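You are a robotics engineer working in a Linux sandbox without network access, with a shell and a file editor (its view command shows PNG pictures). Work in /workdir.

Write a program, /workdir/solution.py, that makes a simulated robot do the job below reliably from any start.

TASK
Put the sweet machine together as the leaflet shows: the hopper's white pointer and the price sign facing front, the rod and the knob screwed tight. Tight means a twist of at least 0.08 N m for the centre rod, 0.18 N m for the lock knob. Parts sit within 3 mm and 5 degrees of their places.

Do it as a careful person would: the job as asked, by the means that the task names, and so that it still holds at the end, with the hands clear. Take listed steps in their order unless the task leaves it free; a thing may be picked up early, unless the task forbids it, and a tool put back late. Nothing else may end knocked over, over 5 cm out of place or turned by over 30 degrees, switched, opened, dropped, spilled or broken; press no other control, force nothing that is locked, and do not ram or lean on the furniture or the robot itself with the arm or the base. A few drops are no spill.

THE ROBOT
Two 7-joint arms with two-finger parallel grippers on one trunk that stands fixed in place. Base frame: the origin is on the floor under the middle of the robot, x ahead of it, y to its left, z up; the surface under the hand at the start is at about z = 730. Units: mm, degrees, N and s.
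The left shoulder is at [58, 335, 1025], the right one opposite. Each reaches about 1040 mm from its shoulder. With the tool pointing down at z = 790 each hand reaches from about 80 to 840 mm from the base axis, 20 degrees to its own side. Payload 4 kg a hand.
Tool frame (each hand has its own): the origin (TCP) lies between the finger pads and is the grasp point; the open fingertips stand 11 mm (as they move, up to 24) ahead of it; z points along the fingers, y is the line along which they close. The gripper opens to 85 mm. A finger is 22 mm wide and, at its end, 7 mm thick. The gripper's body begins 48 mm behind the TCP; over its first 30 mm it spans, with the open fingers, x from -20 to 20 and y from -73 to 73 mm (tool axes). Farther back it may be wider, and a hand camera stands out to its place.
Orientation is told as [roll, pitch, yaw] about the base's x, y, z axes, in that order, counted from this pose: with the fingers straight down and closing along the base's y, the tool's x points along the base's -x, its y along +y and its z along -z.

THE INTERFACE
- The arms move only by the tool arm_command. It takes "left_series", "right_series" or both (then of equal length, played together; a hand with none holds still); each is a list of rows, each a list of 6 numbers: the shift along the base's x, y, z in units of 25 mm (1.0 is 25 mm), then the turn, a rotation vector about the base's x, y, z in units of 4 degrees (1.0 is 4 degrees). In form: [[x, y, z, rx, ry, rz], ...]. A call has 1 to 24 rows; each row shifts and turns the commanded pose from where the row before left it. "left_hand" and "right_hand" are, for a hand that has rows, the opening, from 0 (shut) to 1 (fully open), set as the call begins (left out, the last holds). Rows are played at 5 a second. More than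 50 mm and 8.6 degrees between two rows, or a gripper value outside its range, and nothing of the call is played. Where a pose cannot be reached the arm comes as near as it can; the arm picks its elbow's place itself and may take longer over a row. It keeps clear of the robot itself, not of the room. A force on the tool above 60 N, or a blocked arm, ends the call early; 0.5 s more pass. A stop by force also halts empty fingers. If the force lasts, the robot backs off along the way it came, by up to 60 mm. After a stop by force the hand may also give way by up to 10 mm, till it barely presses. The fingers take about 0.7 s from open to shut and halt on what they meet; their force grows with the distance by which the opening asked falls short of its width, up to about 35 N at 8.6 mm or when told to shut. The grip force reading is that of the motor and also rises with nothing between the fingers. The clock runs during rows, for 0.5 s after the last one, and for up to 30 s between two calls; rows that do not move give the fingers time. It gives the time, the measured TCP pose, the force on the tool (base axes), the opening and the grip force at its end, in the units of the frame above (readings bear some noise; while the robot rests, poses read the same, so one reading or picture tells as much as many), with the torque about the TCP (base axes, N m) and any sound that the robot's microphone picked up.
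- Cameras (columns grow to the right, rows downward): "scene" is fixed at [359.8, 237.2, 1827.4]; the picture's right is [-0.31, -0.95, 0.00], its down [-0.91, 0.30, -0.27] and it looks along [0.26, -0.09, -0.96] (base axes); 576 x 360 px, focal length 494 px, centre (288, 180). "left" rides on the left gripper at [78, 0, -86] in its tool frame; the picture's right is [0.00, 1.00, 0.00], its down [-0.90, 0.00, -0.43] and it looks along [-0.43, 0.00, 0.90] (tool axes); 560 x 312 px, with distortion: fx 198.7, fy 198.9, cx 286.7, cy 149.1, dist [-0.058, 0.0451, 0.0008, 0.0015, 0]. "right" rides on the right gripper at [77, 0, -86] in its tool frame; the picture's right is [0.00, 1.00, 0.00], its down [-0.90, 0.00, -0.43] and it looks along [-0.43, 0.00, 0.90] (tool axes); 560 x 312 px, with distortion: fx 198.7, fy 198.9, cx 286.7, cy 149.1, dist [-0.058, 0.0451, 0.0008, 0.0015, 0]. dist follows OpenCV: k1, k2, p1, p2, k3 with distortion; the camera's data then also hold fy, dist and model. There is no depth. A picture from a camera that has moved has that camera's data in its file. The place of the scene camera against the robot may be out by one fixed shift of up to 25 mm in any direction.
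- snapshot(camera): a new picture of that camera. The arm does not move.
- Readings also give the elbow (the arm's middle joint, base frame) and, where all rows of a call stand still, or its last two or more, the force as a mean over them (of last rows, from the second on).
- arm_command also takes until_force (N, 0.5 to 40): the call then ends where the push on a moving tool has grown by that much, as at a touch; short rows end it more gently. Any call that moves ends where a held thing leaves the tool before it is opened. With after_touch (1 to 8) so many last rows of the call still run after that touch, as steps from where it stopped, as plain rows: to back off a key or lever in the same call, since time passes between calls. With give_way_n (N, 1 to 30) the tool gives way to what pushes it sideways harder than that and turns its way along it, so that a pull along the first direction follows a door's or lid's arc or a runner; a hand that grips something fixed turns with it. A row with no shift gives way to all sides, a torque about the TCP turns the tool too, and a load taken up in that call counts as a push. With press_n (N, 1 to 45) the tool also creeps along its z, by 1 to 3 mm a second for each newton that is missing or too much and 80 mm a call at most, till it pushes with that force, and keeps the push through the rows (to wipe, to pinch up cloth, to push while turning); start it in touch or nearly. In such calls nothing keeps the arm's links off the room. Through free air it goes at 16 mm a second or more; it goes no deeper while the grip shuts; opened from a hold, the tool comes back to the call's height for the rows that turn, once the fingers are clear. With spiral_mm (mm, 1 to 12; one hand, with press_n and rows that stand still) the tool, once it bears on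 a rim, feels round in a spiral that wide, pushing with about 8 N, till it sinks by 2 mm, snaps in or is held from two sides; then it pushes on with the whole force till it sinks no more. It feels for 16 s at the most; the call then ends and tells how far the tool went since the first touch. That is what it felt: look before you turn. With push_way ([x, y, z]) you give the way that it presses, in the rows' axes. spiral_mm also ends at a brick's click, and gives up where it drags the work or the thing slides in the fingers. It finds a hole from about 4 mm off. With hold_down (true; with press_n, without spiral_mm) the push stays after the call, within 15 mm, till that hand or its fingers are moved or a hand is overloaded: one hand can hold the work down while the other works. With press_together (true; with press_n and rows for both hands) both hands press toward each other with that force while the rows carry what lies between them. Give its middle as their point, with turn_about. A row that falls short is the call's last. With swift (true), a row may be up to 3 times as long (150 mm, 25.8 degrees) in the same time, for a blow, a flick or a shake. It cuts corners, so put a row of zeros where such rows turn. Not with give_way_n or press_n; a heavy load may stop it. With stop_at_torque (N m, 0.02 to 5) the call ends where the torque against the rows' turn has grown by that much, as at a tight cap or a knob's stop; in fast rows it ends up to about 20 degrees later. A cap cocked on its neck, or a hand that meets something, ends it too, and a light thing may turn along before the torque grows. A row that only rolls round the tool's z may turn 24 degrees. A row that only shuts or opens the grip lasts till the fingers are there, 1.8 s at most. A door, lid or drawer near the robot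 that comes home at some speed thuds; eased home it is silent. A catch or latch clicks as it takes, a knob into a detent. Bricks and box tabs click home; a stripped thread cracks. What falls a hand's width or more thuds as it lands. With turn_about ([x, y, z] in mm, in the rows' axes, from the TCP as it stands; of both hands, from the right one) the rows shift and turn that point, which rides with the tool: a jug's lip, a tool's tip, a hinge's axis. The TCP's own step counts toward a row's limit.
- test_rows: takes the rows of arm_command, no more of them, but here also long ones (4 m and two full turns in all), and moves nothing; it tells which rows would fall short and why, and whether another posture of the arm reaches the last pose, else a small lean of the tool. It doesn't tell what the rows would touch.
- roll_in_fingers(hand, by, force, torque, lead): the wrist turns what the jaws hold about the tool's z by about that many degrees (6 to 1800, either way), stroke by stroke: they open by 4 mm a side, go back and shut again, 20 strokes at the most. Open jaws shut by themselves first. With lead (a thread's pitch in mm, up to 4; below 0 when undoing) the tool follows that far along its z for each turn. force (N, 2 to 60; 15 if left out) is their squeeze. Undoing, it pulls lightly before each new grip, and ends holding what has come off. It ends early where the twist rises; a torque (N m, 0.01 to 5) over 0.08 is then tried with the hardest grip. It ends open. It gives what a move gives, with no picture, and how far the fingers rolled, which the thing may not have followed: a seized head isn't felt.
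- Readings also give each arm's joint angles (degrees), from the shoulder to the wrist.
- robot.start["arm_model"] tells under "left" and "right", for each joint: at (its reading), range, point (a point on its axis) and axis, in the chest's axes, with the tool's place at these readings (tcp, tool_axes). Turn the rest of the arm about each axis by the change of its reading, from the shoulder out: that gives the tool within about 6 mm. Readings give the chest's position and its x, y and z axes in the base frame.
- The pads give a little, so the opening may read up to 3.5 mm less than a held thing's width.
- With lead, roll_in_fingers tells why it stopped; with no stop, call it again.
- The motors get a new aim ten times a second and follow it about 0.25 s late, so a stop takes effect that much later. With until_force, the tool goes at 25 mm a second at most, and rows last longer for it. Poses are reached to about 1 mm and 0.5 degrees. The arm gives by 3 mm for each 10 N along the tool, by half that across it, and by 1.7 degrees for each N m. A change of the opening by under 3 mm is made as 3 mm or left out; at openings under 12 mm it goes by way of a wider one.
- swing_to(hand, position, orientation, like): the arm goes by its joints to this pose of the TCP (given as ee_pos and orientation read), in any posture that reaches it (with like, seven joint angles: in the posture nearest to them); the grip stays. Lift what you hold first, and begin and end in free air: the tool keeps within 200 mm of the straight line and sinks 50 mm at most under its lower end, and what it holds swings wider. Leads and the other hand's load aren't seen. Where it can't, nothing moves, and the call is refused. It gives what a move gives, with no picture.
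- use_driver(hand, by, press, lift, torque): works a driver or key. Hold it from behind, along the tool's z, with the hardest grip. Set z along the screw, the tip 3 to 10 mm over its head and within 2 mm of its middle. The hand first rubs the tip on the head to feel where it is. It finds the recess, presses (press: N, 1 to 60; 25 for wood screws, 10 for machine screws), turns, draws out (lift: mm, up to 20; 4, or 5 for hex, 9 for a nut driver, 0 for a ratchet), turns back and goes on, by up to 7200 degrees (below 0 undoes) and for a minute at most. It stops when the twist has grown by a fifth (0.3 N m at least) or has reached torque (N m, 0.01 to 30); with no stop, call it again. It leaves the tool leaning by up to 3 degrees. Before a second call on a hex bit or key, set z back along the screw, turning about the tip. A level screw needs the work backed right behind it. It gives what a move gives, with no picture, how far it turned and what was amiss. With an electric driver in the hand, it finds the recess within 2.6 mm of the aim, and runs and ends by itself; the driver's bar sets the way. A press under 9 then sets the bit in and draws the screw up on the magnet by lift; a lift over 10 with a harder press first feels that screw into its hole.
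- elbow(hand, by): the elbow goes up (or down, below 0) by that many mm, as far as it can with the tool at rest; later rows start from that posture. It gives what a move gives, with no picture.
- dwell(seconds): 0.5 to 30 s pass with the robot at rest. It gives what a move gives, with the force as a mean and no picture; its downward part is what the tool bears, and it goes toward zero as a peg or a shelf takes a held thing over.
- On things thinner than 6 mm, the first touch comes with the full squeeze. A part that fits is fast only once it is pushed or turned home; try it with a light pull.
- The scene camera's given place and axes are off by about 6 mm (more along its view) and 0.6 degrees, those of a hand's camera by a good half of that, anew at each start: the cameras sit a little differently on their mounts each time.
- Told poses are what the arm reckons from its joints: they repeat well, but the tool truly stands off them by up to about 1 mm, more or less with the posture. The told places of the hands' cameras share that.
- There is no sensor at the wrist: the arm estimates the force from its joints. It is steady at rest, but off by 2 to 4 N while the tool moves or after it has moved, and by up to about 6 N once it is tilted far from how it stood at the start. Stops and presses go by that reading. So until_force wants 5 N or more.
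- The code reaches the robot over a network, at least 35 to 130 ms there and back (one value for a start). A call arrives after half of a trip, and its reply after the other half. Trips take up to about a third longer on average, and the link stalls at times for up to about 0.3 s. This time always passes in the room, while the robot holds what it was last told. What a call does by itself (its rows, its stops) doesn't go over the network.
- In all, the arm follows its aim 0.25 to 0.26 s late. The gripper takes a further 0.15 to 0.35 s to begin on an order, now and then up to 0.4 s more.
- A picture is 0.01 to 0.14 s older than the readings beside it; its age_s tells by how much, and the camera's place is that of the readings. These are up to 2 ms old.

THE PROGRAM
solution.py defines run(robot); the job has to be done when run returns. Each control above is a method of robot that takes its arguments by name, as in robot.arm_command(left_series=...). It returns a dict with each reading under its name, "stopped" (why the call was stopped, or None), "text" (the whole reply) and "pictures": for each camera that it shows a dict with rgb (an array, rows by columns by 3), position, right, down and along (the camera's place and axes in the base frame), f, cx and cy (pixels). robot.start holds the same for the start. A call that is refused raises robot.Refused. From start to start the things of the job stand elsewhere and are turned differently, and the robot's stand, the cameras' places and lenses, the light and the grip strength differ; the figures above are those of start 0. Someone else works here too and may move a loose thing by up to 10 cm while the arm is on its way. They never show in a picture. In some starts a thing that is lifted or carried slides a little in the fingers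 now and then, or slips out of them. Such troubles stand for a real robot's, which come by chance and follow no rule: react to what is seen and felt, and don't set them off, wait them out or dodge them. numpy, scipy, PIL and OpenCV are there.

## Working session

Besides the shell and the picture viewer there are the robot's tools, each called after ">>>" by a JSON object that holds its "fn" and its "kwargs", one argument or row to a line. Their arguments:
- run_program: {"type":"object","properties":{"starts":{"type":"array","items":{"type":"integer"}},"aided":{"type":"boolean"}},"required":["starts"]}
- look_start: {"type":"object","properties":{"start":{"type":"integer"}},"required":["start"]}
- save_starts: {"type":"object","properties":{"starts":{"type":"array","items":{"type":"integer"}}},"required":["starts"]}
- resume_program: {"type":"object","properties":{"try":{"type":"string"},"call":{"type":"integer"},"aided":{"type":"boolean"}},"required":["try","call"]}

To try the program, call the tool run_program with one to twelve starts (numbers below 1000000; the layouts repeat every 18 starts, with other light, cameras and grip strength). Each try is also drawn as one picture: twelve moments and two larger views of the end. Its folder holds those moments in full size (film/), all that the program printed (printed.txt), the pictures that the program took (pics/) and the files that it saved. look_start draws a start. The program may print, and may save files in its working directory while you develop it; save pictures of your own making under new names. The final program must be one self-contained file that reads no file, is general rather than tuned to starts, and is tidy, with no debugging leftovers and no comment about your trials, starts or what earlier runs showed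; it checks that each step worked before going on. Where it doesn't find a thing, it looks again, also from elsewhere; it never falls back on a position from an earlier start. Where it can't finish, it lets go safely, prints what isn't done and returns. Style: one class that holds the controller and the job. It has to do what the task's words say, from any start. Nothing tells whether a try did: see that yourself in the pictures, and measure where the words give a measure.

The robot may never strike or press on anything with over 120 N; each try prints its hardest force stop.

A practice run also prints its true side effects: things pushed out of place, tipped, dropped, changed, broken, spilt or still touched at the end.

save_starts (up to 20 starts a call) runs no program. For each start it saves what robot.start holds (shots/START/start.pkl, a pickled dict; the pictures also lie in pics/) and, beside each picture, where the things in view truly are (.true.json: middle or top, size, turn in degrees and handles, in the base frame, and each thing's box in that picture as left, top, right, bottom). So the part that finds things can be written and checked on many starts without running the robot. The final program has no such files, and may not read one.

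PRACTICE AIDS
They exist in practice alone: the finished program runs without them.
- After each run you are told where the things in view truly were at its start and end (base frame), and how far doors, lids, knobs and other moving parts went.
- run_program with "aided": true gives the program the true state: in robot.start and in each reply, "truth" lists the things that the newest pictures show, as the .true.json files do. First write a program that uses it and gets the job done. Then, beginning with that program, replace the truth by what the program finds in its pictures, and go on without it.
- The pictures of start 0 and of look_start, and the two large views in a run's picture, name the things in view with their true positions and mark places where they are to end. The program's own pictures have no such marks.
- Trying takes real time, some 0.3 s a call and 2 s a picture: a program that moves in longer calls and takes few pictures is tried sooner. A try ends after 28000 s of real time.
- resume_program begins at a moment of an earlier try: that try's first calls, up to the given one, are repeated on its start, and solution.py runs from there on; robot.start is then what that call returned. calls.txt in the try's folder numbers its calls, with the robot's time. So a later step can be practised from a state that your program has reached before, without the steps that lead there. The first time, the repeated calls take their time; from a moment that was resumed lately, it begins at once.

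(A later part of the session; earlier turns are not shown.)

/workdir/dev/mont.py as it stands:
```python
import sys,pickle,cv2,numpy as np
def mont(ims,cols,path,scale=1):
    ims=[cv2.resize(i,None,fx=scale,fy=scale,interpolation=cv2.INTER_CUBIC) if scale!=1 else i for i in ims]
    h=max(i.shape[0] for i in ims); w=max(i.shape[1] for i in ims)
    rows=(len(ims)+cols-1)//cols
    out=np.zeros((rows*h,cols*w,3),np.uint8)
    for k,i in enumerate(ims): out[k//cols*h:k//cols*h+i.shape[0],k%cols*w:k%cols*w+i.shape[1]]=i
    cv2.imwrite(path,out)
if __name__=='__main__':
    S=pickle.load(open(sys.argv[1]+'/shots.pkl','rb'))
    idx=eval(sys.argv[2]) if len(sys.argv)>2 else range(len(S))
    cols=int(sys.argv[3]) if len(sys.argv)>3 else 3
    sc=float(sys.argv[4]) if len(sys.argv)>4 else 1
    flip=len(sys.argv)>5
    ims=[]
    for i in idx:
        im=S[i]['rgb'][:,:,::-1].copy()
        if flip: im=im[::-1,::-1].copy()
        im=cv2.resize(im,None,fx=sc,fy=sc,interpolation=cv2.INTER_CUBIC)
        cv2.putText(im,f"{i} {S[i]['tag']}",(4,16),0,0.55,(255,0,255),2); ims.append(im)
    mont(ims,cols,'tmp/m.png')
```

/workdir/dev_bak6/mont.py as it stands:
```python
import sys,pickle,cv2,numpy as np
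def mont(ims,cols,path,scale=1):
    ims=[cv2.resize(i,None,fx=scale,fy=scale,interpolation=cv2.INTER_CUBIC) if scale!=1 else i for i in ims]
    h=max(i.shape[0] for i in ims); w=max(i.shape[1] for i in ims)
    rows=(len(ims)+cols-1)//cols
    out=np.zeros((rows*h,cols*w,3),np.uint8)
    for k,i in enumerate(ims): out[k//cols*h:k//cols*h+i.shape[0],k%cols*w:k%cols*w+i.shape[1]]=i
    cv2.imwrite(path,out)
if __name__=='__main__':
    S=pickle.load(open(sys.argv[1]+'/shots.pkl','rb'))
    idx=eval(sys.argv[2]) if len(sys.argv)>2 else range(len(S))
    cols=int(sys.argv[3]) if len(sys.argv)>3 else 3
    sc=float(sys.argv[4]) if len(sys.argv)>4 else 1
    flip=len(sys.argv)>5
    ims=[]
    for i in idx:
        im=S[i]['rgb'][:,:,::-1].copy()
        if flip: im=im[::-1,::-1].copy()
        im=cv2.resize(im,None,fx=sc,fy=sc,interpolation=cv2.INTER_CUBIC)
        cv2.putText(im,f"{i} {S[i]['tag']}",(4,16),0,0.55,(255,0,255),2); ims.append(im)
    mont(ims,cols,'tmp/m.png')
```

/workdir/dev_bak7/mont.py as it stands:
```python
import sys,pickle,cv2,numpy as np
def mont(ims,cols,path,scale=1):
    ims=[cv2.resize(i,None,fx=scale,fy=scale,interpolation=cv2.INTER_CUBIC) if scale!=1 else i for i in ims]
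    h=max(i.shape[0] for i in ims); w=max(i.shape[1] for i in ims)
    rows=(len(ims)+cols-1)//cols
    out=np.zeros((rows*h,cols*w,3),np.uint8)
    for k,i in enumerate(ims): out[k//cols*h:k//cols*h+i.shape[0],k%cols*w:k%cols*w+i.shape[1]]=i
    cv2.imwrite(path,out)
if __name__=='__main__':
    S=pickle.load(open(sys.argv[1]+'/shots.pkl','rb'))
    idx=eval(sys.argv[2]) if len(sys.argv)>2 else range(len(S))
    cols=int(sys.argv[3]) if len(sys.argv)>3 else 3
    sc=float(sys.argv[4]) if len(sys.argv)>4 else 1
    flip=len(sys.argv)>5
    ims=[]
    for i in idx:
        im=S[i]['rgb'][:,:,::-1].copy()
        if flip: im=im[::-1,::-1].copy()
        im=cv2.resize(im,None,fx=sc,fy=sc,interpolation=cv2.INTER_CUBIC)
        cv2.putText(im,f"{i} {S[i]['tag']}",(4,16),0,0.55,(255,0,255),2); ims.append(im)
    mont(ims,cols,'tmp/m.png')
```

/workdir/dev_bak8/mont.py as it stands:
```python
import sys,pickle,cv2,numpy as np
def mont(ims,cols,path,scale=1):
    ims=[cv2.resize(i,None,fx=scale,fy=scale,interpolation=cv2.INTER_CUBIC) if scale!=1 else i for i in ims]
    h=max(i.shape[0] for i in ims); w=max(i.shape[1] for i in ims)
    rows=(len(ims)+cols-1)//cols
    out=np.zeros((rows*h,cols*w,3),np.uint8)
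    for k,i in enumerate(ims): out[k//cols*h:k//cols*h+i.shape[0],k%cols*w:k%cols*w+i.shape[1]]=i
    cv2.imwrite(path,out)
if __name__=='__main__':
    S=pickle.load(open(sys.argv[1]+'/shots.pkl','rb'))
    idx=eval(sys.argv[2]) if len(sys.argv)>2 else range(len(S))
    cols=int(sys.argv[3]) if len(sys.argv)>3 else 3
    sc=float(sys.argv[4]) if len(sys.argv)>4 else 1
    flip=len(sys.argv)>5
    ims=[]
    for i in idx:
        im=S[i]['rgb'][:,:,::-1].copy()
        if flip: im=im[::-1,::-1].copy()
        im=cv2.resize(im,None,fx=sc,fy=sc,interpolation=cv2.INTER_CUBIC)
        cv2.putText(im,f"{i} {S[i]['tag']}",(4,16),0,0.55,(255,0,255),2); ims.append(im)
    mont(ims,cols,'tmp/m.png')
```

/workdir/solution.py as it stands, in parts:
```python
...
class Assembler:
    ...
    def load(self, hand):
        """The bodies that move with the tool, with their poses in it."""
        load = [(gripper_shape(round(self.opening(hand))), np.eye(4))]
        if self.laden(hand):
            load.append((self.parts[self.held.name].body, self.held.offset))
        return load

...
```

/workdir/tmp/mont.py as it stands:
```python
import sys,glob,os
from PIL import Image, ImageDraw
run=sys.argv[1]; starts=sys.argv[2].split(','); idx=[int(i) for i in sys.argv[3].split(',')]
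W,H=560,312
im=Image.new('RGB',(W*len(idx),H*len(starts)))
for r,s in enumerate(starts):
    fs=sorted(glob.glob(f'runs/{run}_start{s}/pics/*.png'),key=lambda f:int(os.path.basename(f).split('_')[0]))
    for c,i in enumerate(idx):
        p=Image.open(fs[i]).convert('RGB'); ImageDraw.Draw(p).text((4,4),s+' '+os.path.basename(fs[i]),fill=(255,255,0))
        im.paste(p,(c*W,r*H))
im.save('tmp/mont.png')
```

View /workdir/tmp/mont.png

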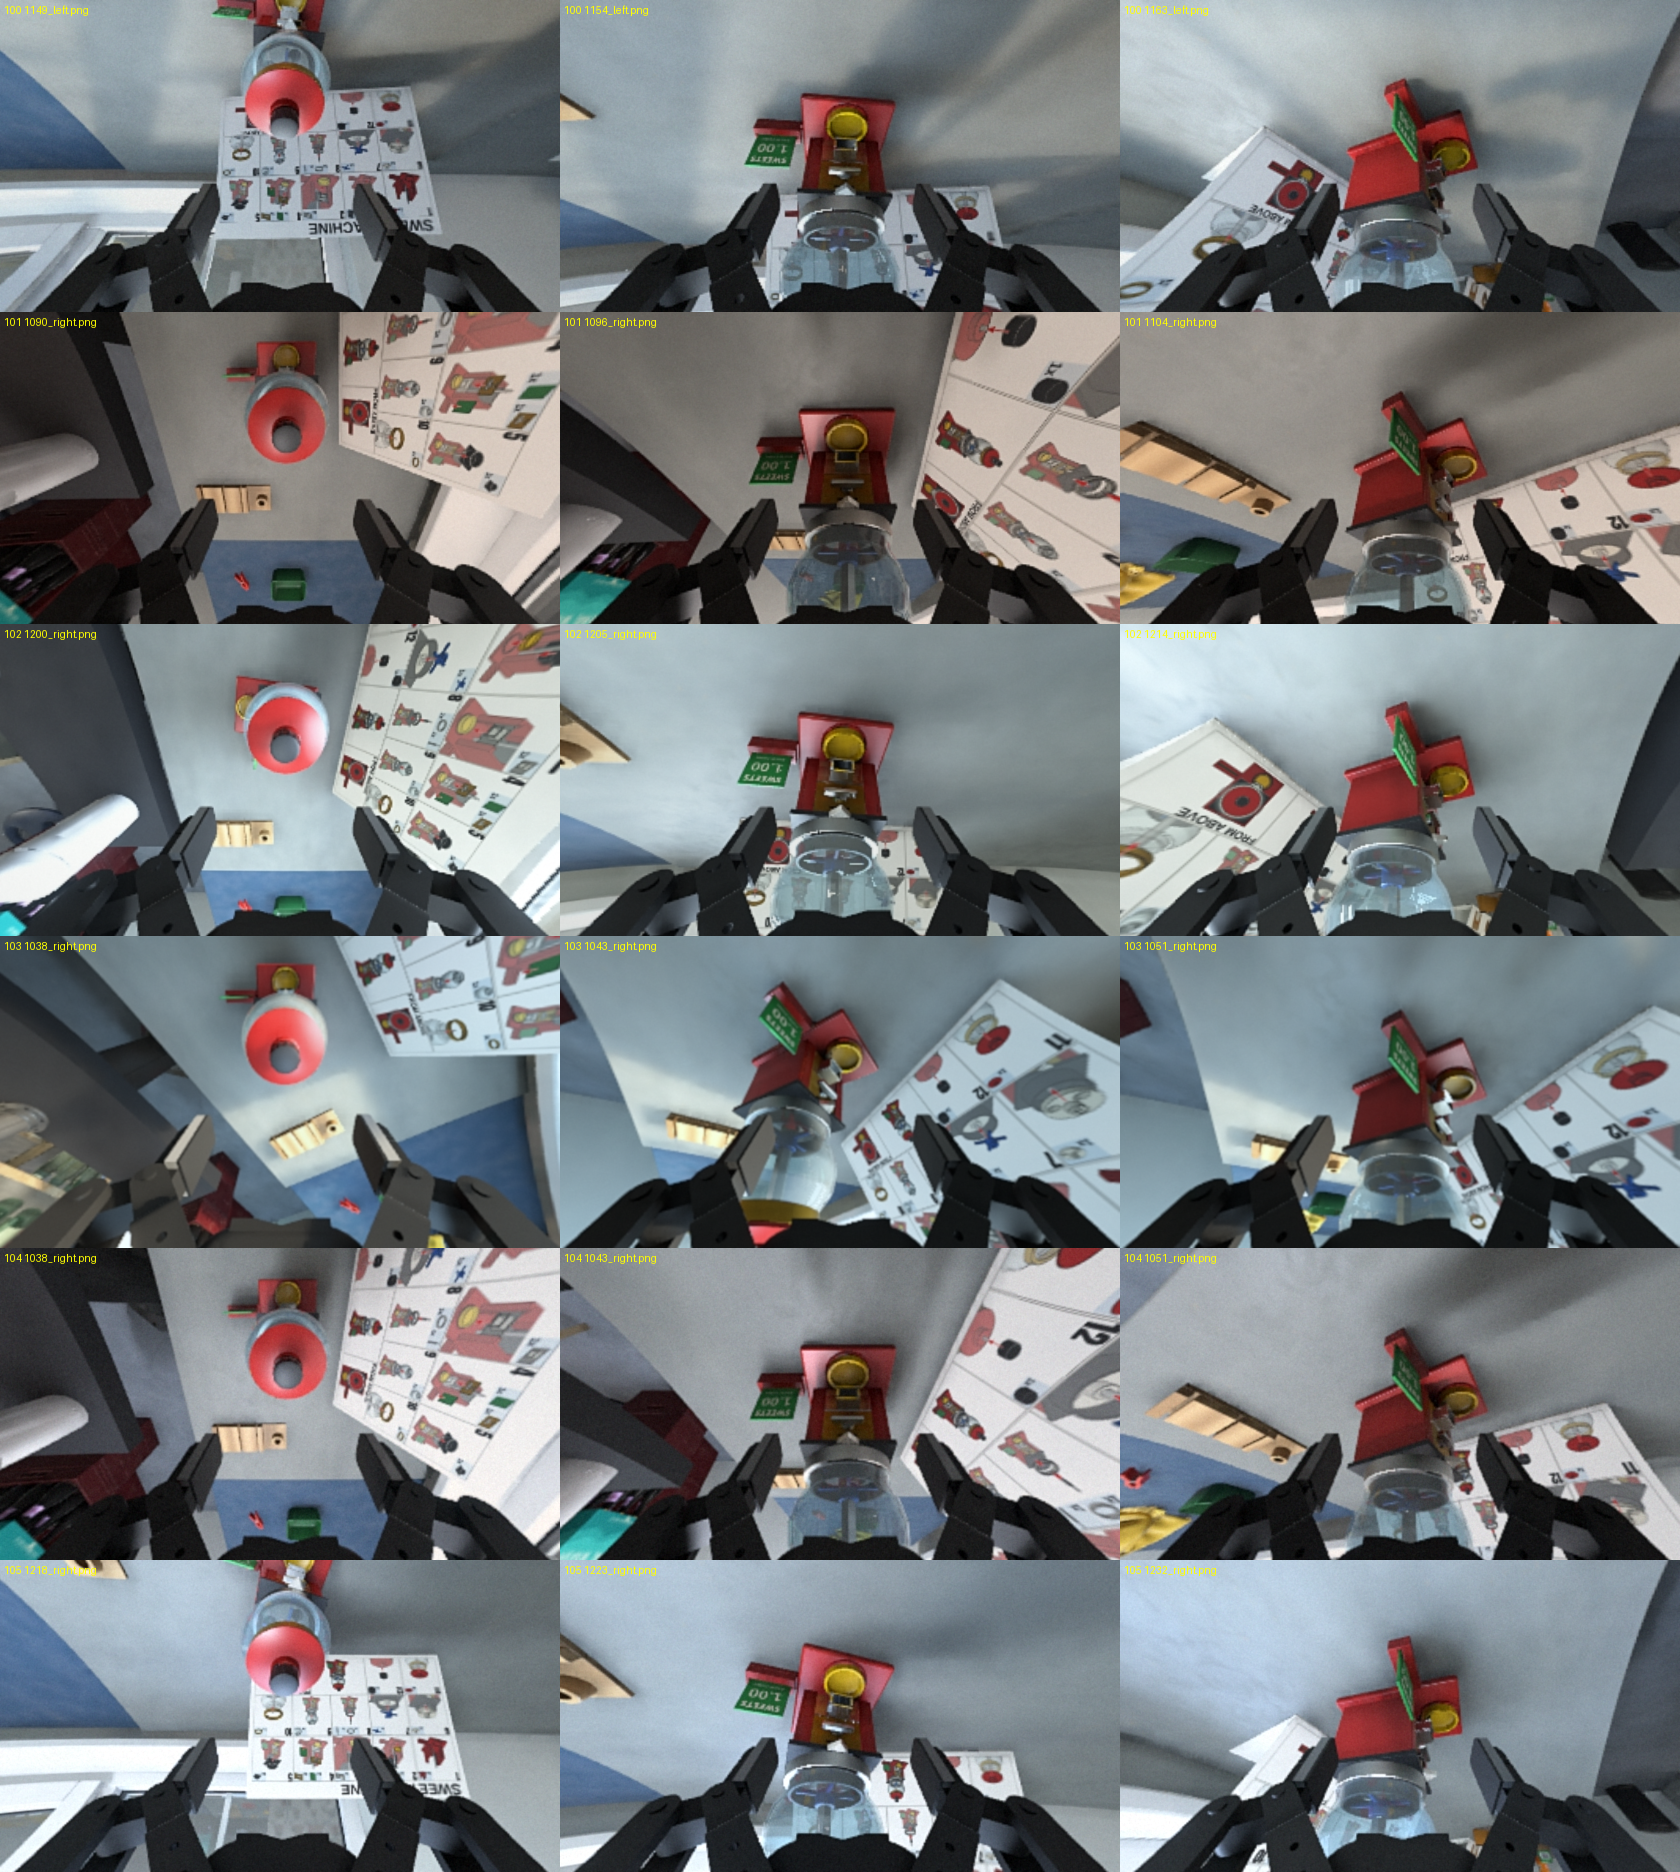

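>>> {"fn": "run_program", "kwargs": {
  "starts": [106,107,108,109,110,111]
}}

```text
start 106: the program ran to its end; ended at 1731 s after 945 calls; force stops 0; side effects: none; picture: runs/037_start106/film.png
truly, at the start (base frame, mm): sweet machine base middle [629.0, -80.0, 805.0], turned -6.0 degrees; coin box middle [481.0, -345.0, 770.0], turned 100.0 degrees; catch dish middle [433.0, -250.0, 737.0], turned 14.0 degrees; chute plate middle [769.0, -525.0, 739.0], turned 32.0 degrees; coin plate middle [533.0, -207.0, 739.0], turned 130.0 degrees; price sign middle [576.0, -462.0, 768.0], turned -97.0 degrees; hopper middle [676.0, 342.0, 750.0], turned -56.0 degrees; dosing wheel middle [866.0, -313.0, 741.0], turned -159.0 degrees; stirrer middle [478.0, 15.0, 738.0], turned 14.0 degrees; large ring middle [492.0, 323.0, 738.0], turned -104.0 degrees; globe middle [675.0, 114.0, 777.0], turned -93.0 degrees; small ring middle [487.0, 187.0, 737.0], turned -64.0 degrees; domed lid middle [633.0, -322.0, 743.0], turned 149.0 degrees; centre rod middle [629.0, -468.0, 789.0], turned -97.0 degrees; lock knob middle [484.0, -99.0, 740.0], turned 42.0 degrees
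truly, at the end (base frame, mm): sweet machine base middle [629.0, -80.0, 805.0], turned -6.0 degrees; catch dish middle [594.0, -128.0, 749.0], turned -51.0 degrees; chute plate middle [597.0, -104.0, 761.0], turned -6.0 degrees; coin plate middle [598.0, -99.0, 801.0], turned -6.0 degrees; price sign middle [683.0, -110.0, 769.0], turned -5.0 degrees; hopper middle [602.0, -59.0, 839.0], turned -6.0 degrees; dosing wheel middle [601.0, -51.0, 842.0], turned -126.0 degrees; stirrer middle [602.0, -51.0, 861.0], turned -6.0 degrees; large ring middle [602.0, -51.0, 839.0], turned 12.0 degrees; globe middle [602.0, -51.0, 894.0], turned -54.0 degrees; small ring middle [602.0, -50.0, 937.0], turned 168.0 degrees; domed lid middle [602.0, -51.0, 951.0], turned 142.0 degrees; centre rod middle [602.0, -52.0, 923.0], turned -6.0 degrees; lock knob middle [602.0, -52.0, 975.0], turned 40.0 degrees; parts block middle [556.0, -460.0, 743.0], turned -97.0 degrees; red tape gun middle [561.0, 619.0, 759.0], turned 10.0 degrees
The sweet machine is together.

start 107: the program ran to its end; ended at 1995 s after 1087 calls; force stops 0; side effects: none; picture: runs/037_start107/film.png
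truly, at the start (base frame, mm): sweet machine base middle [491.0, -75.0, 805.0], turned -94.0 degrees; coin box middle [342.0, 12.0, 770.0], turned -177.0 degrees; catch dish middle [337.0, -187.0, 737.0], turned 129.0 degrees; chute plate middle [391.0, -443.0, 739.0], turned -86.0 degrees; coin plate middle [498.0, -461.0, 739.0], turned -6.0 degrees; price sign middle [468.0, -339.0, 768.0], turned -94.0 degrees; hopper middle [669.0, 417.0, 750.0], turned 38.0 degrees; dosing wheel middle [615.0, -356.0, 741.0], turned -50.0 degrees; stirrer middle [332.0, 99.0, 738.0], turned 17.0 degrees; large ring middle [432.0, 430.0, 738.0], turned 16.0 degrees; globe middle [523.0, 128.0, 777.0], turned 46.0 degrees; small ring middle [325.0, 220.0, 737.0], turned 7.0 degrees; domed lid middle [449.0, -230.0, 743.0], turned -87.0 degrees; centre rod middle [521.0, -343.0, 789.0], turned -94.0 degrees; lock knob middle [309.0, -91.0, 740.0], turned 25.0 degrees; parts block middle [448.0, -338.0, 743.0], turned -94.0 degrees
truly, at the end (base frame, mm): sweet machine base middle [491.0, -75.0, 805.0], turned -94.0 degrees; catch dish middle [443.0, -41.0, 749.0], turned -175.0 degrees; chute plate middle [466.0, -43.0, 761.0], turned -94.0 degrees; coin plate middle [471.0, -43.0, 801.0], turned -94.0 degrees; price sign middle [462.0, -130.0, 769.0], turned -93.0 degrees; hopper middle [511.0, -47.0, 839.0], turned -95.0 degrees; dosing wheel middle [519.0, -47.0, 842.0], turned 145.0 degrees; stirrer middle [519.0, -46.0, 861.0], turned -6.0 degrees; large ring middle [519.0, -48.0, 839.0], turned -50.0 degrees; globe middle [519.0, -46.0, 894.0], turned -49.0 degrees; small ring middle [519.0, -46.0, 937.0], turned -13.0 degrees; domed lid middle [518.0, -46.0,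 951.0], turned 176.0 degrees; centre rod middle [518.0, -47.0, 923.0], turned -73.0 degrees; lock knob middle [518.0, -47.0, 975.0], turned -129.0 degrees; red tape gun middle [461.0, 669.0, 759.0], turned 10.0 degrees; parts block middle [448.0, -338.0, 743.0], turned -94.0 degrees
The sweet machine is together.

start 108: the program ran to its end; ended at 2495 s after 1318 calls; force stops 0; side effects: none; picture: runs/037_start108/film.png
truly, at the start (base frame, mm): sweet machine base middle [665.0, 99.0, 805.0], turned -173.0 degrees; coin box middle [800.0, -325.0, 770.0], turned 51.0 degrees; catch dish middle [462.0, -103.0, 737.0], turned 47.0 degrees; chute plate middle [505.0, -3.0, 739.0], turned 178.0 degrees; coin plate middle [541.0, -70.0, 739.0], turned -162.0 degrees; price sign middle [611.0, -301.0, 768.0], turned -112.0 degrees; hopper middle [788.0, 460.0, 750.0], turned 103.0 degrees; dosing wheel middle [874.0, -175.0, 741.0], turned -170.0 degrees; stirrer middle [486.0, 104.0, 738.0], turned 128.0 degrees; large ring middle [589.0, 474.0, 738.0], turned -148.0 degrees; globe middle [710.0, 311.0, 777.0], turned 10.0 degrees; small ring middle [549.0, 319.0, 737.0], turned -121.0 degrees; domed lid middle [659.0, -102.0, 743.0], turned -94.0 degrees; centre rod middle [660.0, -321.0, 789.0], turned -112.0 degrees; lock knob middle [571.0, -26.0, 740.0], turned -78.0 degrees; parts block middle [593.0, -293.0, 743.0], turned -112.0 degrees
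truly, at the end (base frame, mm): sweet machine base middle [665.0, 99.0, 805.0], turned -174.0 degrees; coin box middle [700.0, 51.0, 782.0], turned -174.0 degrees; catch dish middle [689.0, 153.0, 749.0], turned 113.0 degrees; chute plate middle [691.0, 129.0, 761.0], turned -174.0 degrees; coin plate middle [692.0, 125.0, 801.0], turned -174.0 degrees; price sign middle [605.0, 118.0, 769.0], turned -173.0 degrees; hopper middle [696.0, 84.0, 839.0], turned -174.0 degrees; dosing wheel middle [697.0, 77.0, 842.0], turned -175.0 degrees; stirrer middle [697.0, 78.0, 861.0], turned 96.0 degrees; large ring middle [696.0, 78.0, 839.0], turned 174.0 degrees; globe middle [697.0, 79.0, 894.0], turned 75.0 degrees; small ring middle [696.0, 79.0, 937.0], turned 172.0 degrees; domed lid middle [697.0, 78.0, 951.0], turned -92.0 degrees; centre rod middle [697.0, 78.0, 923.0], turned -158.0 degrees; lock knob middle [697.0, 78.0, 975.0], turned 75.0 degrees; clothes peg middle [550.0, -630.0, 728.0], turned -70.0 degrees
coin box: it slipped from the fingers; trying again
coin box: it is not where it was; trying again
The sweet machine is together.

start 109: the program ran to its end; ended at 1837 s after 1010 calls; force stops 0; side effects: none; picture: runs/037_start109/film.png
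truly, at the start (base frame, mm): sweet machine base middle [564.0, -105.0, 805.0], turned -91.0 degrees; coin box middle [432.0, -198.0, 770.0], turned -102.0 degrees; catch dish middle [356.0, -153.0, 737.0], turned 78.0 degrees; chute plate middle [343.0, -233.0, 739.0], turned 5.0 degrees; coin plate middle [403.0, -507.0, 739.0], turned 78.0 degrees; price sign middle [538.0, -448.0, 768.0], turned -107.0 degrees; hopper middle [654.0, 263.0, 750.0], turned 0.0 degrees; dosing wheel middle [448.0, -309.0, 741.0], turned -117.0 degrees; stirrer middle [408.0, -19.0, 738.0], turned -69.0 degrees; large ring middle [403.0, 296.0, 738.0], turned 179.0 degrees; globe middle [565.0, 98.0, 777.0], turned -139.0 degrees; small ring middle [406.0, 116.0, 737.0], turned 94.0 degrees; domed lid middle [595.0, -282.0, 743.0], turned -101.0 degrees; centre rod middle [589.0, -464.0, 789.0], turned -107.0 degrees; lock knob middle [422.0, -111.0, 740.0], turned -73.0 degrees; parts block middle [519.0, -442.0, 743.0], turned -107.0 degrees
truly, at the end (base frame, mm): sweet machine base middle [564.0, -105.0, 805.0], turned -91.0 degrees; catch dish middle [514.0, -73.0, 749.0], turned 152.0 degrees; chute plate middle [538.0, -75.0, 761.0], turned -92.0 degrees; coin plate middle [543.0, -75.0, 801.0], turned -91.0 degrees; price sign middle [538.0, -161.0, 769.0], turned -91.0 degrees; hopper middle [584.0, -76.0, 839.0], turned -92.0 degrees; dosing wheel middle [590.0, -76.0, 842.0], turned 148.0 degrees; stirrer middle [590.0, -76.0, 861.0], turned -92.0 degrees; large ring middle [591.0, -76.0, 839.0], turned -65.0 degrees; globe middle [591.0, -77.0, 894.0], turned -112.0 degrees; small ring middle [590.0, -76.0, 937.0], turned -178.0 degrees; domed lid middle [590.0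, -77.0, 951.0], turned 163.0 degrees; centre rod middle [590.0, -76.0, 923.0], turned -65.0 degrees; lock knob middle [590.0, -76.0, 975.0], turned 151.0 degrees; red tape gun middle [511.0, 619.0, 759.0], turned 10.0 degrees; parts block middle [518.0, -442.0, 743.0], turned -108.0 degrees
small ring: it is not where it was; trying again
The sweet machine is together.

start 110: the program ran to its end; ended at 2095 s after 1148 calls; force stops 0; side effects: none; picture: runs/037_start110/film.png
truly, at the start (base frame, mm): sweet machine base middle [572.0, 54.0, 805.0], turned -178.0 degrees; coin box middle [413.0, -96.0, 770.0], turned -150.0 degrees; catch dish middle [331.0, -134.0, 737.0], turned 87.0 degrees; chute plate middle [535.0, -425.0, 739.0], turned 68.0 degrees; coin plate middle [375.0, -355.0, 738.0], turned -175.0 degrees; price sign middle [454.0, -298.0, 768.0], turned -97.0 degrees; hopper middle [605.0, 401.0, 750.0], turned 31.0 degrees; dosing wheel middle [614.0, -330.0, 741.0], turned -132.0 degrees; stirrer middle [368.0, 104.0, 738.0], turned -97.0 degrees; large ring middle [419.0, 366.0, 738.0], turned -173.0 degrees; globe middle [578.0, 227.0, 777.0], turned -78.0 degrees; small ring middle [430.0, 234.0, 737.0], turned -115.0 degrees; domed lid middle [614.0, -159.0, 743.0], turned 55.0 degrees; centre rod middle [507.0, -304.0, 789.0], turned -97.0 degrees; lock knob middle [439.0, 101.0, 740.0], turned 84.0 degrees; parts block middle [434.0, -295.0, 743.0], turned -97.0 degrees
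truly, at the end (base frame, mm): sweet machine base middle [573.0, 55.0, 805.0], turned -178.0 degrees; coin box middle [604.0, 4.0, 782.0], turned -178.0 degrees; catch dish middle [601.0, 106.0, 749.0], turned -74.0 degrees; chute plate middle [602.0, 83.0, 761.0], turned -178.0 degrees; coin plate middle [601.0, 78.0, 801.0], turned -178.0 degrees; price sign middle [514.0, 78.0, 769.0], turned -177.0 degrees; hopper middle [603.0, 38.0, 839.0], turned -178.0 degrees; dosing wheel middle [603.0, 31.0, 842.0], turned -58.0 degrees; stirrer middle [603.0, 31.0, 861.0], turned 91.0 degrees; large ring middle [604.0, 31.0, 839.0], turned -142.0 degrees; globe middle [604.0, 30.0, 894.0], turned -32.0 degrees; small ring middle [604.0, 31.0, 937.0], turned -11.0 degrees; domed lid middle [603.0, 30.0, 951.0], turned 131.0 degrees; centre rod middle [603.0, 31.0, 923.0], turned -148.0 degrees; lock knob middle [603.0, 31.0, 975.0], turned 96.0 degrees; clothes peg middle [450.0, -680.0, 728.0], turned -70.0 degrees
price sign: it slipped from the fingers; trying again
coin plate: it is the other way round; trying again
domed lid: it does not sit right; trying again
The sweet machine is together.

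start 111: the program ran to its end; ended at 2126 s after 1191 calls; force stops 0; side effects: none; picture: runs/037_start111/film.png
truly, at the start (base frame, mm): sweet machine base middle [703.0, -71.0, 805.0], turned -94.0 degrees; coin box middle [652.0, -246.0, 770.0], turned 20.0 degrees; catch dish middle [512.0, 37.0, 737.0], turned -11.0 degrees; chute plate middle [532.0, -231.0, 739.0], turned 168.0 degrees; coin plate middle [549.0, -449.0, 739.0], turned 141.0 degrees; price sign middle [678.0, -357.0, 768.0], turned -92.0 degrees; hopper middle [711.0, 422.0, 750.0], turned 105.0 degrees; dosing wheel middle [945.0, -298.0, 741.0], turned 12.0 degrees; stirrer middle [636.0, 81.0, 738.0], turned 1.0 degrees; large ring middle [566.0, 427.0, 738.0], turned -8.0 degrees; globe middle [758.0, 167.0, 777.0], turned -89.0 degrees; small ring middle [571.0, 261.0, 737.0], turned 145.0 degrees; domed lid middle [755.0, -238.0, 743.0], turned -91.0 degrees; centre rod middle [731.0, -359.0, 789.0], turned -92.0 degrees; lock knob middle [562.0, -148.0, 740.0], turned 12.0 degrees; parts block middle [658.0, -356.0, 743.0], turned -92.0 degrees
truly, at the end (base frame, mm): sweet machine base middle [703.0, -71.0, 805.0], turned -94.0 degrees; catch dish middle [654.0, -38.0, 749.0], turned -59.0 degrees; chute plate middle [677.0, -40.0, 761.0], turned -94.0 degrees; coin plate middle [682.0, -40.0, 801.0], turned -94.0 degrees; price sign middle [674.0, -128.0, 769.0], turned -93.0 degrees; hopper middle [722.0, -43.0, 839.0], turned -94.0 degrees; dosing wheel middle [730.0, -44.0, 842.0], turned 26.0 degrees; stirrer middle [729.0, -44.0, 861.0], turned -4.0 degrees; large ring middle [729.0, -43.0, 839.0], turned -126.0 degrees; globe middle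 [728.0, -44.0, 894.0], turned -152.0 degrees; small ring middle [728.0, -43.0, 937.0], turned 91.0 degrees; domed lid middle [728.0, -44.0, 951.0], turned -142.0 degrees; centre rod middle [729.0, -43.0, 923.0], turned 4.0 degrees; lock knob middle [729.0, -43.0, 975.0], turned -81.0 degrees; parts block middle [658.0, -356.0, 743.0], turned -92.0 degrees; red tape gun middle [661.0, 669.0, 759.0], turned 10.0 degrees
The sweet machine is together.
```

```bash
cd /workdir && python3 tmp/mont.py 037 106,107,108,109,110,111 -6,-4,-1 && ls runs/037_start106 && ls runs/037_start106/film && head -5 runs/037_start106/calls.txt && grep -n "def " solution.py | sed -n 1,400p | awk -F'def ' '{print $2}' | cut -d'(' -f1 | tr '\n' ' '
```

```text
calls.txt
film
film.png
pics
printed.txt
solution.py
00_0s.png
01_38s.png
02_94s.png
03_176s.png
04_281s.png
05_394s.png
06_608s.png
07_843s.png
08_1045s.png
09_1221s.png
10_1507s.png
11_1731s.png
1 3.6 s arm_command
2 6.8 s arm_command
3 10.0 s arm_command
4 11.1 s dwell
5 11.1 s snapshot
shift turn about twist inverse apply difference heading upright wrap norm unit segment circle joined half_planes prism box lathe tube distance edges_of contours_of shape clearance hidden make_view eye_of project in_frame sample in_sight visible_edges stripe_shown rim_shown badge_shown likeliest_twin edge_profiles nearest_edges edges_met fit tint_of shadow lay_out layer template ranked proposals shifted moved nearest_views refine widened lying perches apart same alike plausible showing_through running_on search rated tried convincing fit_part place fingertip gripper_shape base_shape block_shape leaflet_shape plate grasps round_grasps wall_grasps edge_grasps spare_grasps from_below from_the_side flat_grasps stripe rim end_over_end make_part poses fixtures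 catalogue other_hand side_of parking looking_at make_arm posture strain within_reach to_coordinates from_coordinates sweep room route gap_at cheapest_chain passing_costs meeting reach_costs most_cant plan plan_drag steps trouble spare_place first_chances after_miss likeliest __init__ call tool opening play glide rest settle lower grip placed laden held_pose load obstacles wound_up unwind travel park use view_in look viewpoints look_round look_from poses scan survey leaflet_in fitted calibrate place candidates failures candidates_near lost_at_machine candidates_on_machine decide orient truer_twin gone relocate relocate_base confirm mind_badge machine_in place measure look_aside slides measure_held review_grip inland free_spots take close_on over_seat threaded lift_out holding bring let_go put_down put_back draw_out put_in insert swing_of turn_hand wedge centre_globe screw check get_clear next_step mount recheck assemble run 
```

View /workdir/tmp/mont.png

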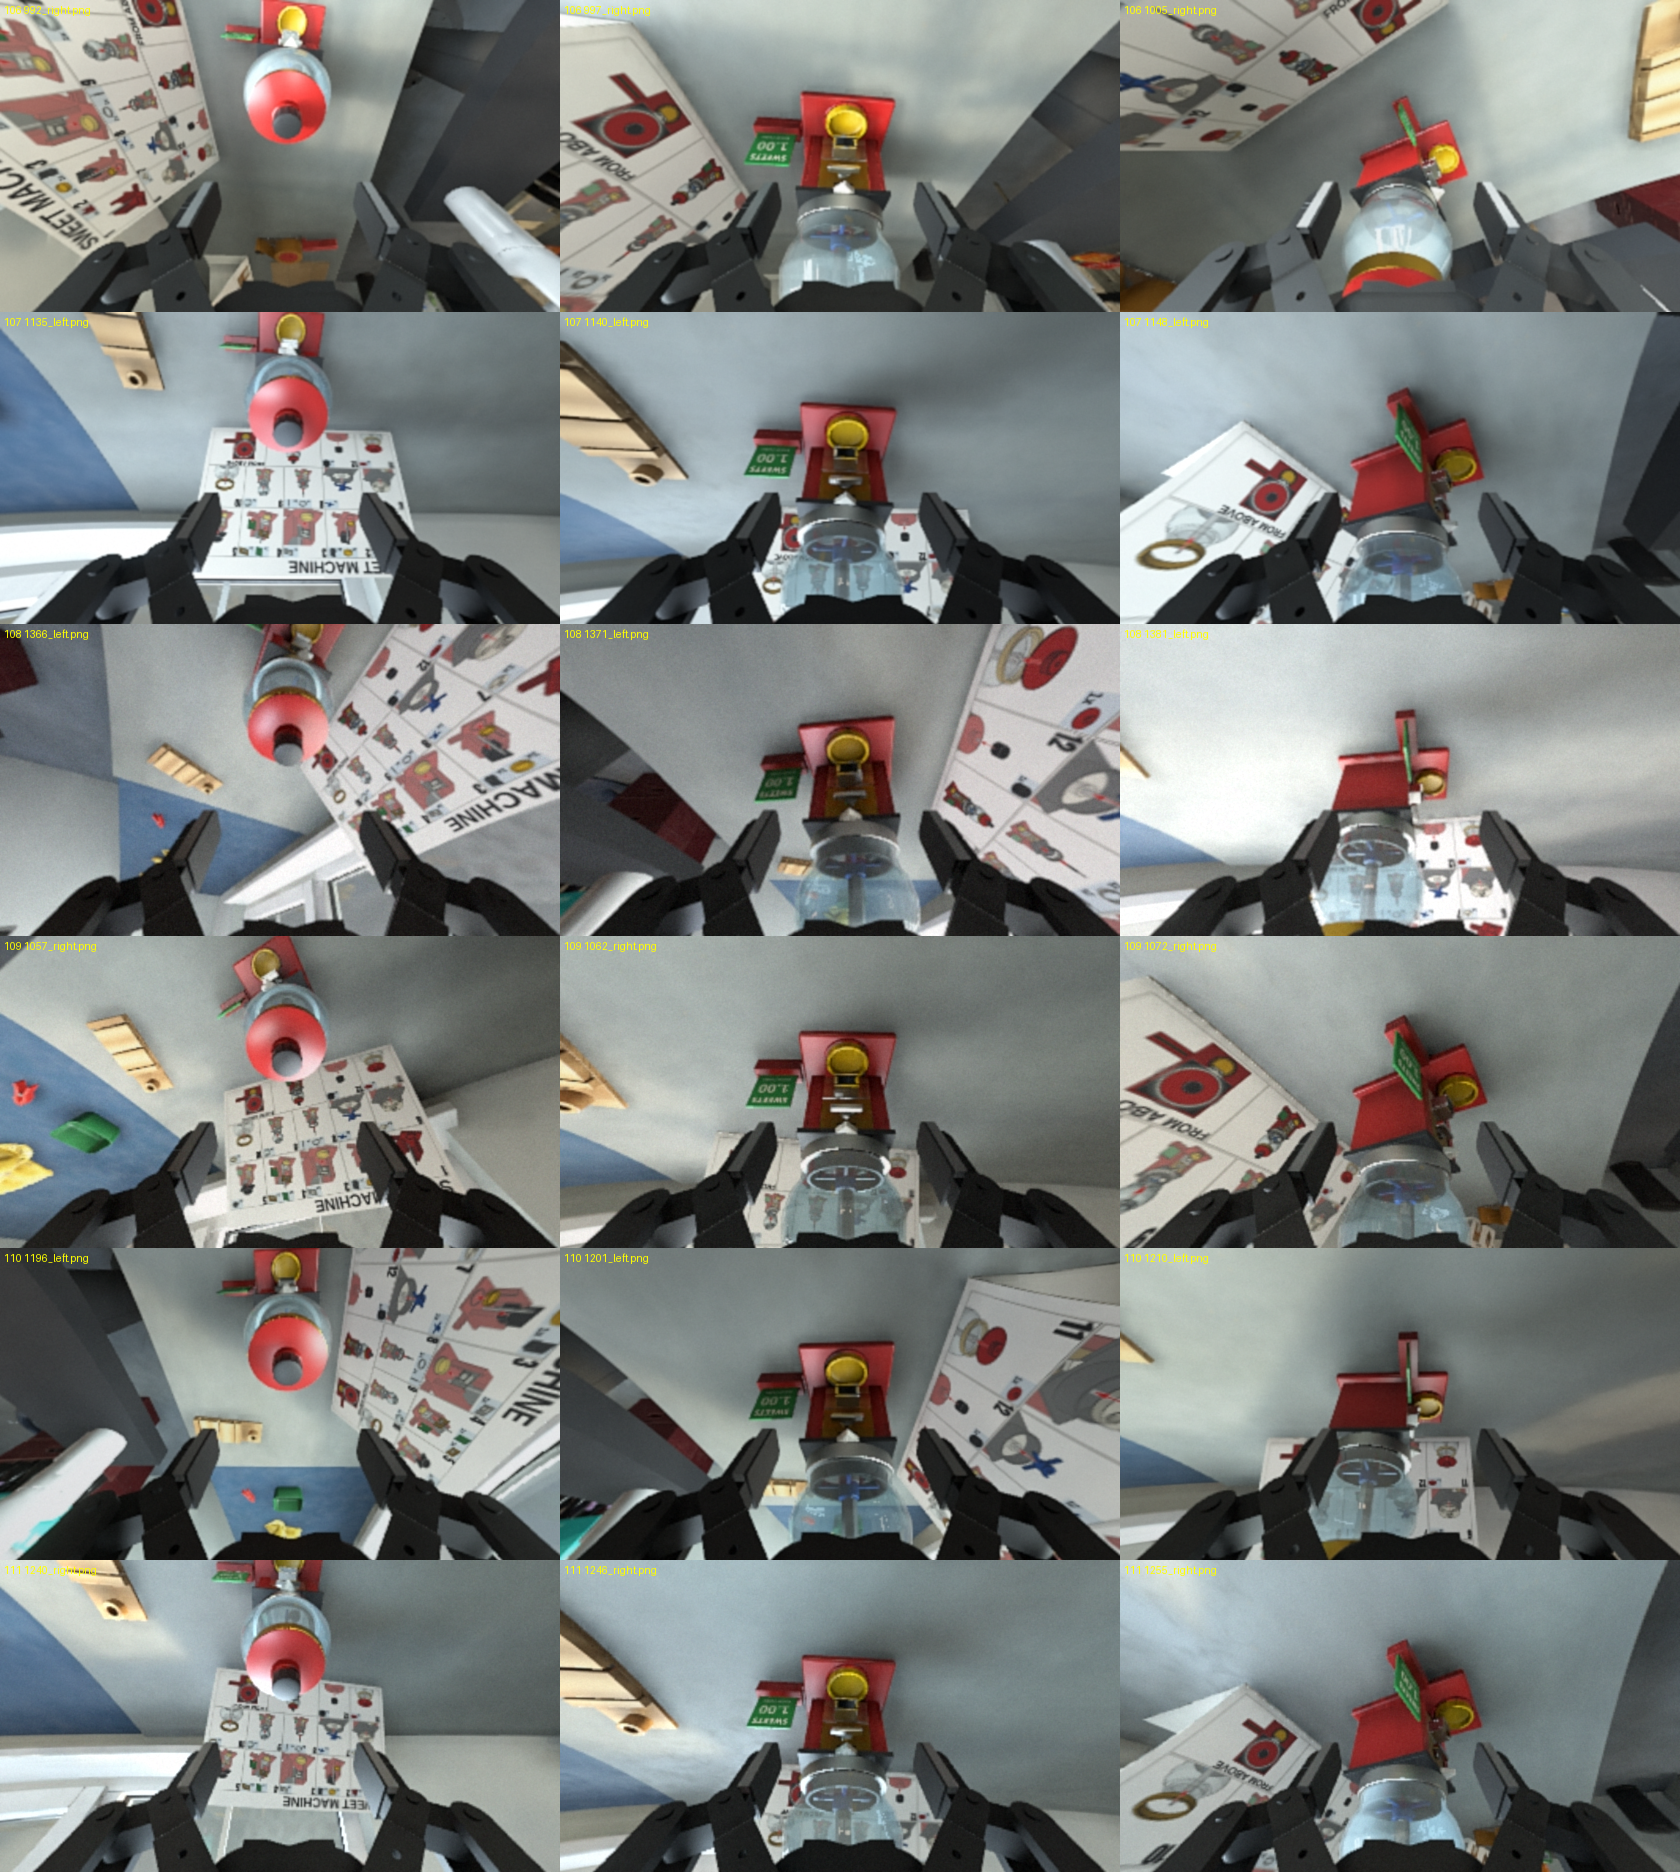

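View /workdir/runs/037_start107/film.png

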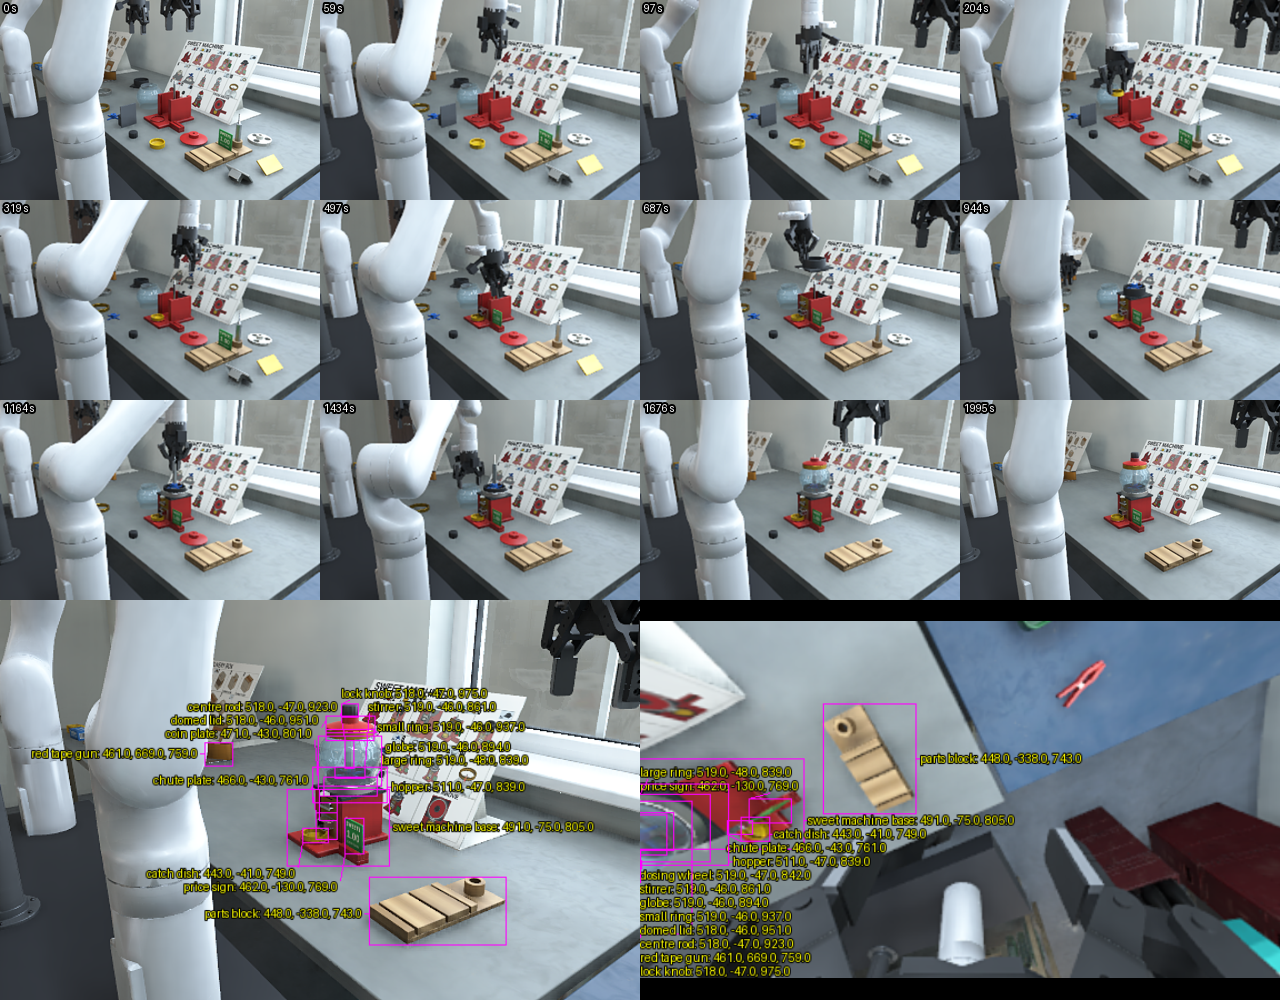

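```bash
cd /workdir && awk '/def swing_of/,/def check/' solution.py; cat runs/037_start107/pics/1140_left.json; grep -n "coin box" solution.py | head
```

```text
    def swing_of(self, hand, axis):
        """The turns about the axis, from the tool's pose, between which the hand can go; a multiple of 60 apart."""
        tool, load, obstacles = self.tool(hand), gripper_shape(50), self.placed()
        ends = []
        for way in (-10, 10):
            angle = 0
            while abs(angle) < 300:
                pose = about(axis, angle + way) @ tool
                if strain(self.arms[hand], pose) > 2.6 or room([(load, shift(z=8) @ pose)], obstacles, 5.0) < 3:
                    break
                angle += way
            ends.append(angle)
        stroke = min((ends[1] - ends[0]) // 60 * 60, 240)
        if not stroke:
            raise Trouble("no room to turn")
        first = np.clip(stroke / 2, ends[0] + stroke, ends[1])
        return first, first - stroke

    def turn_hand(self, hand, start, axis, angles, sink=0.0, step=8.0, **options):
        """Turns the tool, from its start pose, between two angles about the upright axis."""
        count = max(1, int(np.ceil(abs(angles[1] - angles[0]) / step)))
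        poses = [shift(z=-sink * share) @ about(axis, angles[0] + (angles[1] - angles[0]) * share) @ start
                 for share in np.arange(1, count + 1) / count]
        return self.play(hand, poses, **options)

    def wedge(self, hand):
        """Turns the held plate in its wide slot till it just bears on both walls, so that it stays upright."""
        self.turn_hand(hand, shift(z=0.5) @ self.tool(hand), self.held_pose()[:3, 3], (0, 3), step=0.25)
        self.rest(hand)

    def centre_globe(self, hand):
        """Nudges the held ring, and by it the globe, toward the axis if their play adds up to one side."""
        way = (self.poses["base"] - self.held_pose())[:2, 3]
        if norm(way) > 1.4:
            self.glide(hand, shift(*1.3 * unit(way), 0.5) @ self.tool(hand), step=0.5)
            self.rest(hand)

    def screw(self, hand, again):
        """Turns the held part down its thread, stroke by stroke, till it stands fast in the fingers or has to."""
        part, start, width = self.parts[self.held.name], self.tool(hand), self.opening(hand)
        axis = (start @ self.held.offset)[:3, 3]
        first, last = self.swing_of(hand, axis)
        height = self.over_seat(self.held.name, self.held_pose())
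        angle, turned, twists = 0, THREAD - 360 * max(height, 1) / PITCH if again else 0, []
        while turned < THREAD + 1400:
            if angle == last:
                self.grip(hand, width + 12)
                self.turn_hand(hand, start, axis, (last, first), step=20, swift=True)
                self.rest(hand)
                self.settle(hand, about(axis, first) @ start, 1.0)
                self.grip(hand, 0)
                if not self.holding():
                    raise Trouble("it is not on its thread")
                angle = first
            step = min(angle - last, 20 if turned > THREAD - 600 else 120)
            sink = step / 360 * PITCH * (turned < THREAD + 180)
            jammed = self.turn_hand(hand, start, axis, (angle, angle - step), sink, stop_at_torque=0.7)
            if jammed and turned < THREAD - 360:
                raise Trouble("it jams on its thread")
            start, angle, turned = shift(z=-sink) @ start, angle - step, turned + step
            if turned > THREAD - 600:
                twists.append(self.state[hand + "_moment"][2])
            spread = part.flats and turned > THREAD - 360 and self.opening(hand) > width + 0.8
            slipping = turned > THREAD + 420 and np.mean(twists[-12:]) > np.mean(twists[:12]) + 0.1
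            if jammed or spread or slipping:
                return

    def check(self, name, seat, drop=0.0):
{"position": [296.0, -39.9, 939.3], "right": [0.0005, 1.0, 0.0014], "down": [0.703, -0.0014, 0.7112], "along": [0.7112, 0.0005, -0.703], "f": 198.7, "cx": 286.7, "cy": 149.1, "fy": 198.9, "dist": [-0.058, 0.0451, 0.0008, 0.0015, 0], "model": "radial", "age_s": 0.084}764:                "large ring", "coin plate", "coin box", "globe", "chute plate", "centre rod", "price sign")
924:        "coin box": make_part(
```

```bash
cd /workdir && sed -n 924,932p solution.py && ls shots | tr '\n' ' ' && ls shots/10/pics && python3 -c "
import json
d=json.load(open('shots/10/pics/000_scene.true.json'))
print(str(d)[:700])"
```

```text
        "coin box": make_part(
            shape([plate(65, 81.5), box(-25.8, 25.8, -31, -28, 0.5, 39.7), box(-25.8, -22.9, -28, -1.5, 0.5, 39.7),
                   box(22.9, 25.8, -28, -1.5, 0.5, 39.7), box(-22.9, 22.9, -28, -1.5, 0.5, 3)], "shady",
                  clarity=0.8),
            shift(0, 41.1, 12), 83,
            grasps((0, 0, 66), 65, range(-40, 41, 5), (90, 270), ledge=95)
            + spare_grasps((-19, 0, 22), 51.6, range(-135, -44, 15)) + spare_grasps((0, 0, 22), 65, range(45, 136, 15))
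            + spare_grasps((0, -14.7, 22), 32.5, sideways, (0,), -8) + spare_grasps((0, 0, 54), 3, sideways, (0,), -21),
            tumbles=(90, -90, (90, 78), (90, -78)), hover=63, keyed=True),
0 1 10 11 12 13 14 15 16 17 2 3 4 5 6 7 8 9 000_left.json
000_left.png
000_left.true.json
000_right.json
000_right.png
000_right.true.json
000_scene.json
000_scene.png
000_scene.true.json
{'time_s': 0.0, 'things': [{'name': 'sweet machine base', 'centre': [666.0, 25.0, 805.0], 'size': [172.0, 162.0, 150.0], 'yaw': -95.0, 'tilt': 0, 'foot_top_z': [730.0, 880.0], 'box': [275, 159, 335, 227]}, {'name': 'coin box', 'centre': [655.0, -439.0, 770.0], 'size': [65.0, 33.0, 81.0], 'yaw': 180.0, 'tilt': 0, 'foot_top_z': [730.0, 811.0], 'box': [446, 269, 475, 295]}, {'name': 'catch dish', 'centre': [497.0, -57.0, 737.0], 'size': [48.0, 48.0, 14.0], 'yaw': 108.0, 'tilt': 0, 'foot_top_z': [730.0, 744.0]}, {'name': 'chute plate', 'centre': [599.0, -180.0, 739.0], 'size': [65.0, 26.0, 38.0], 'yaw': 101.0, 'tilt': 38, 'foot_top_z': [716.0, 762.0], 'box': [371, 252, 377, 264]}, {'name': 'coin
```

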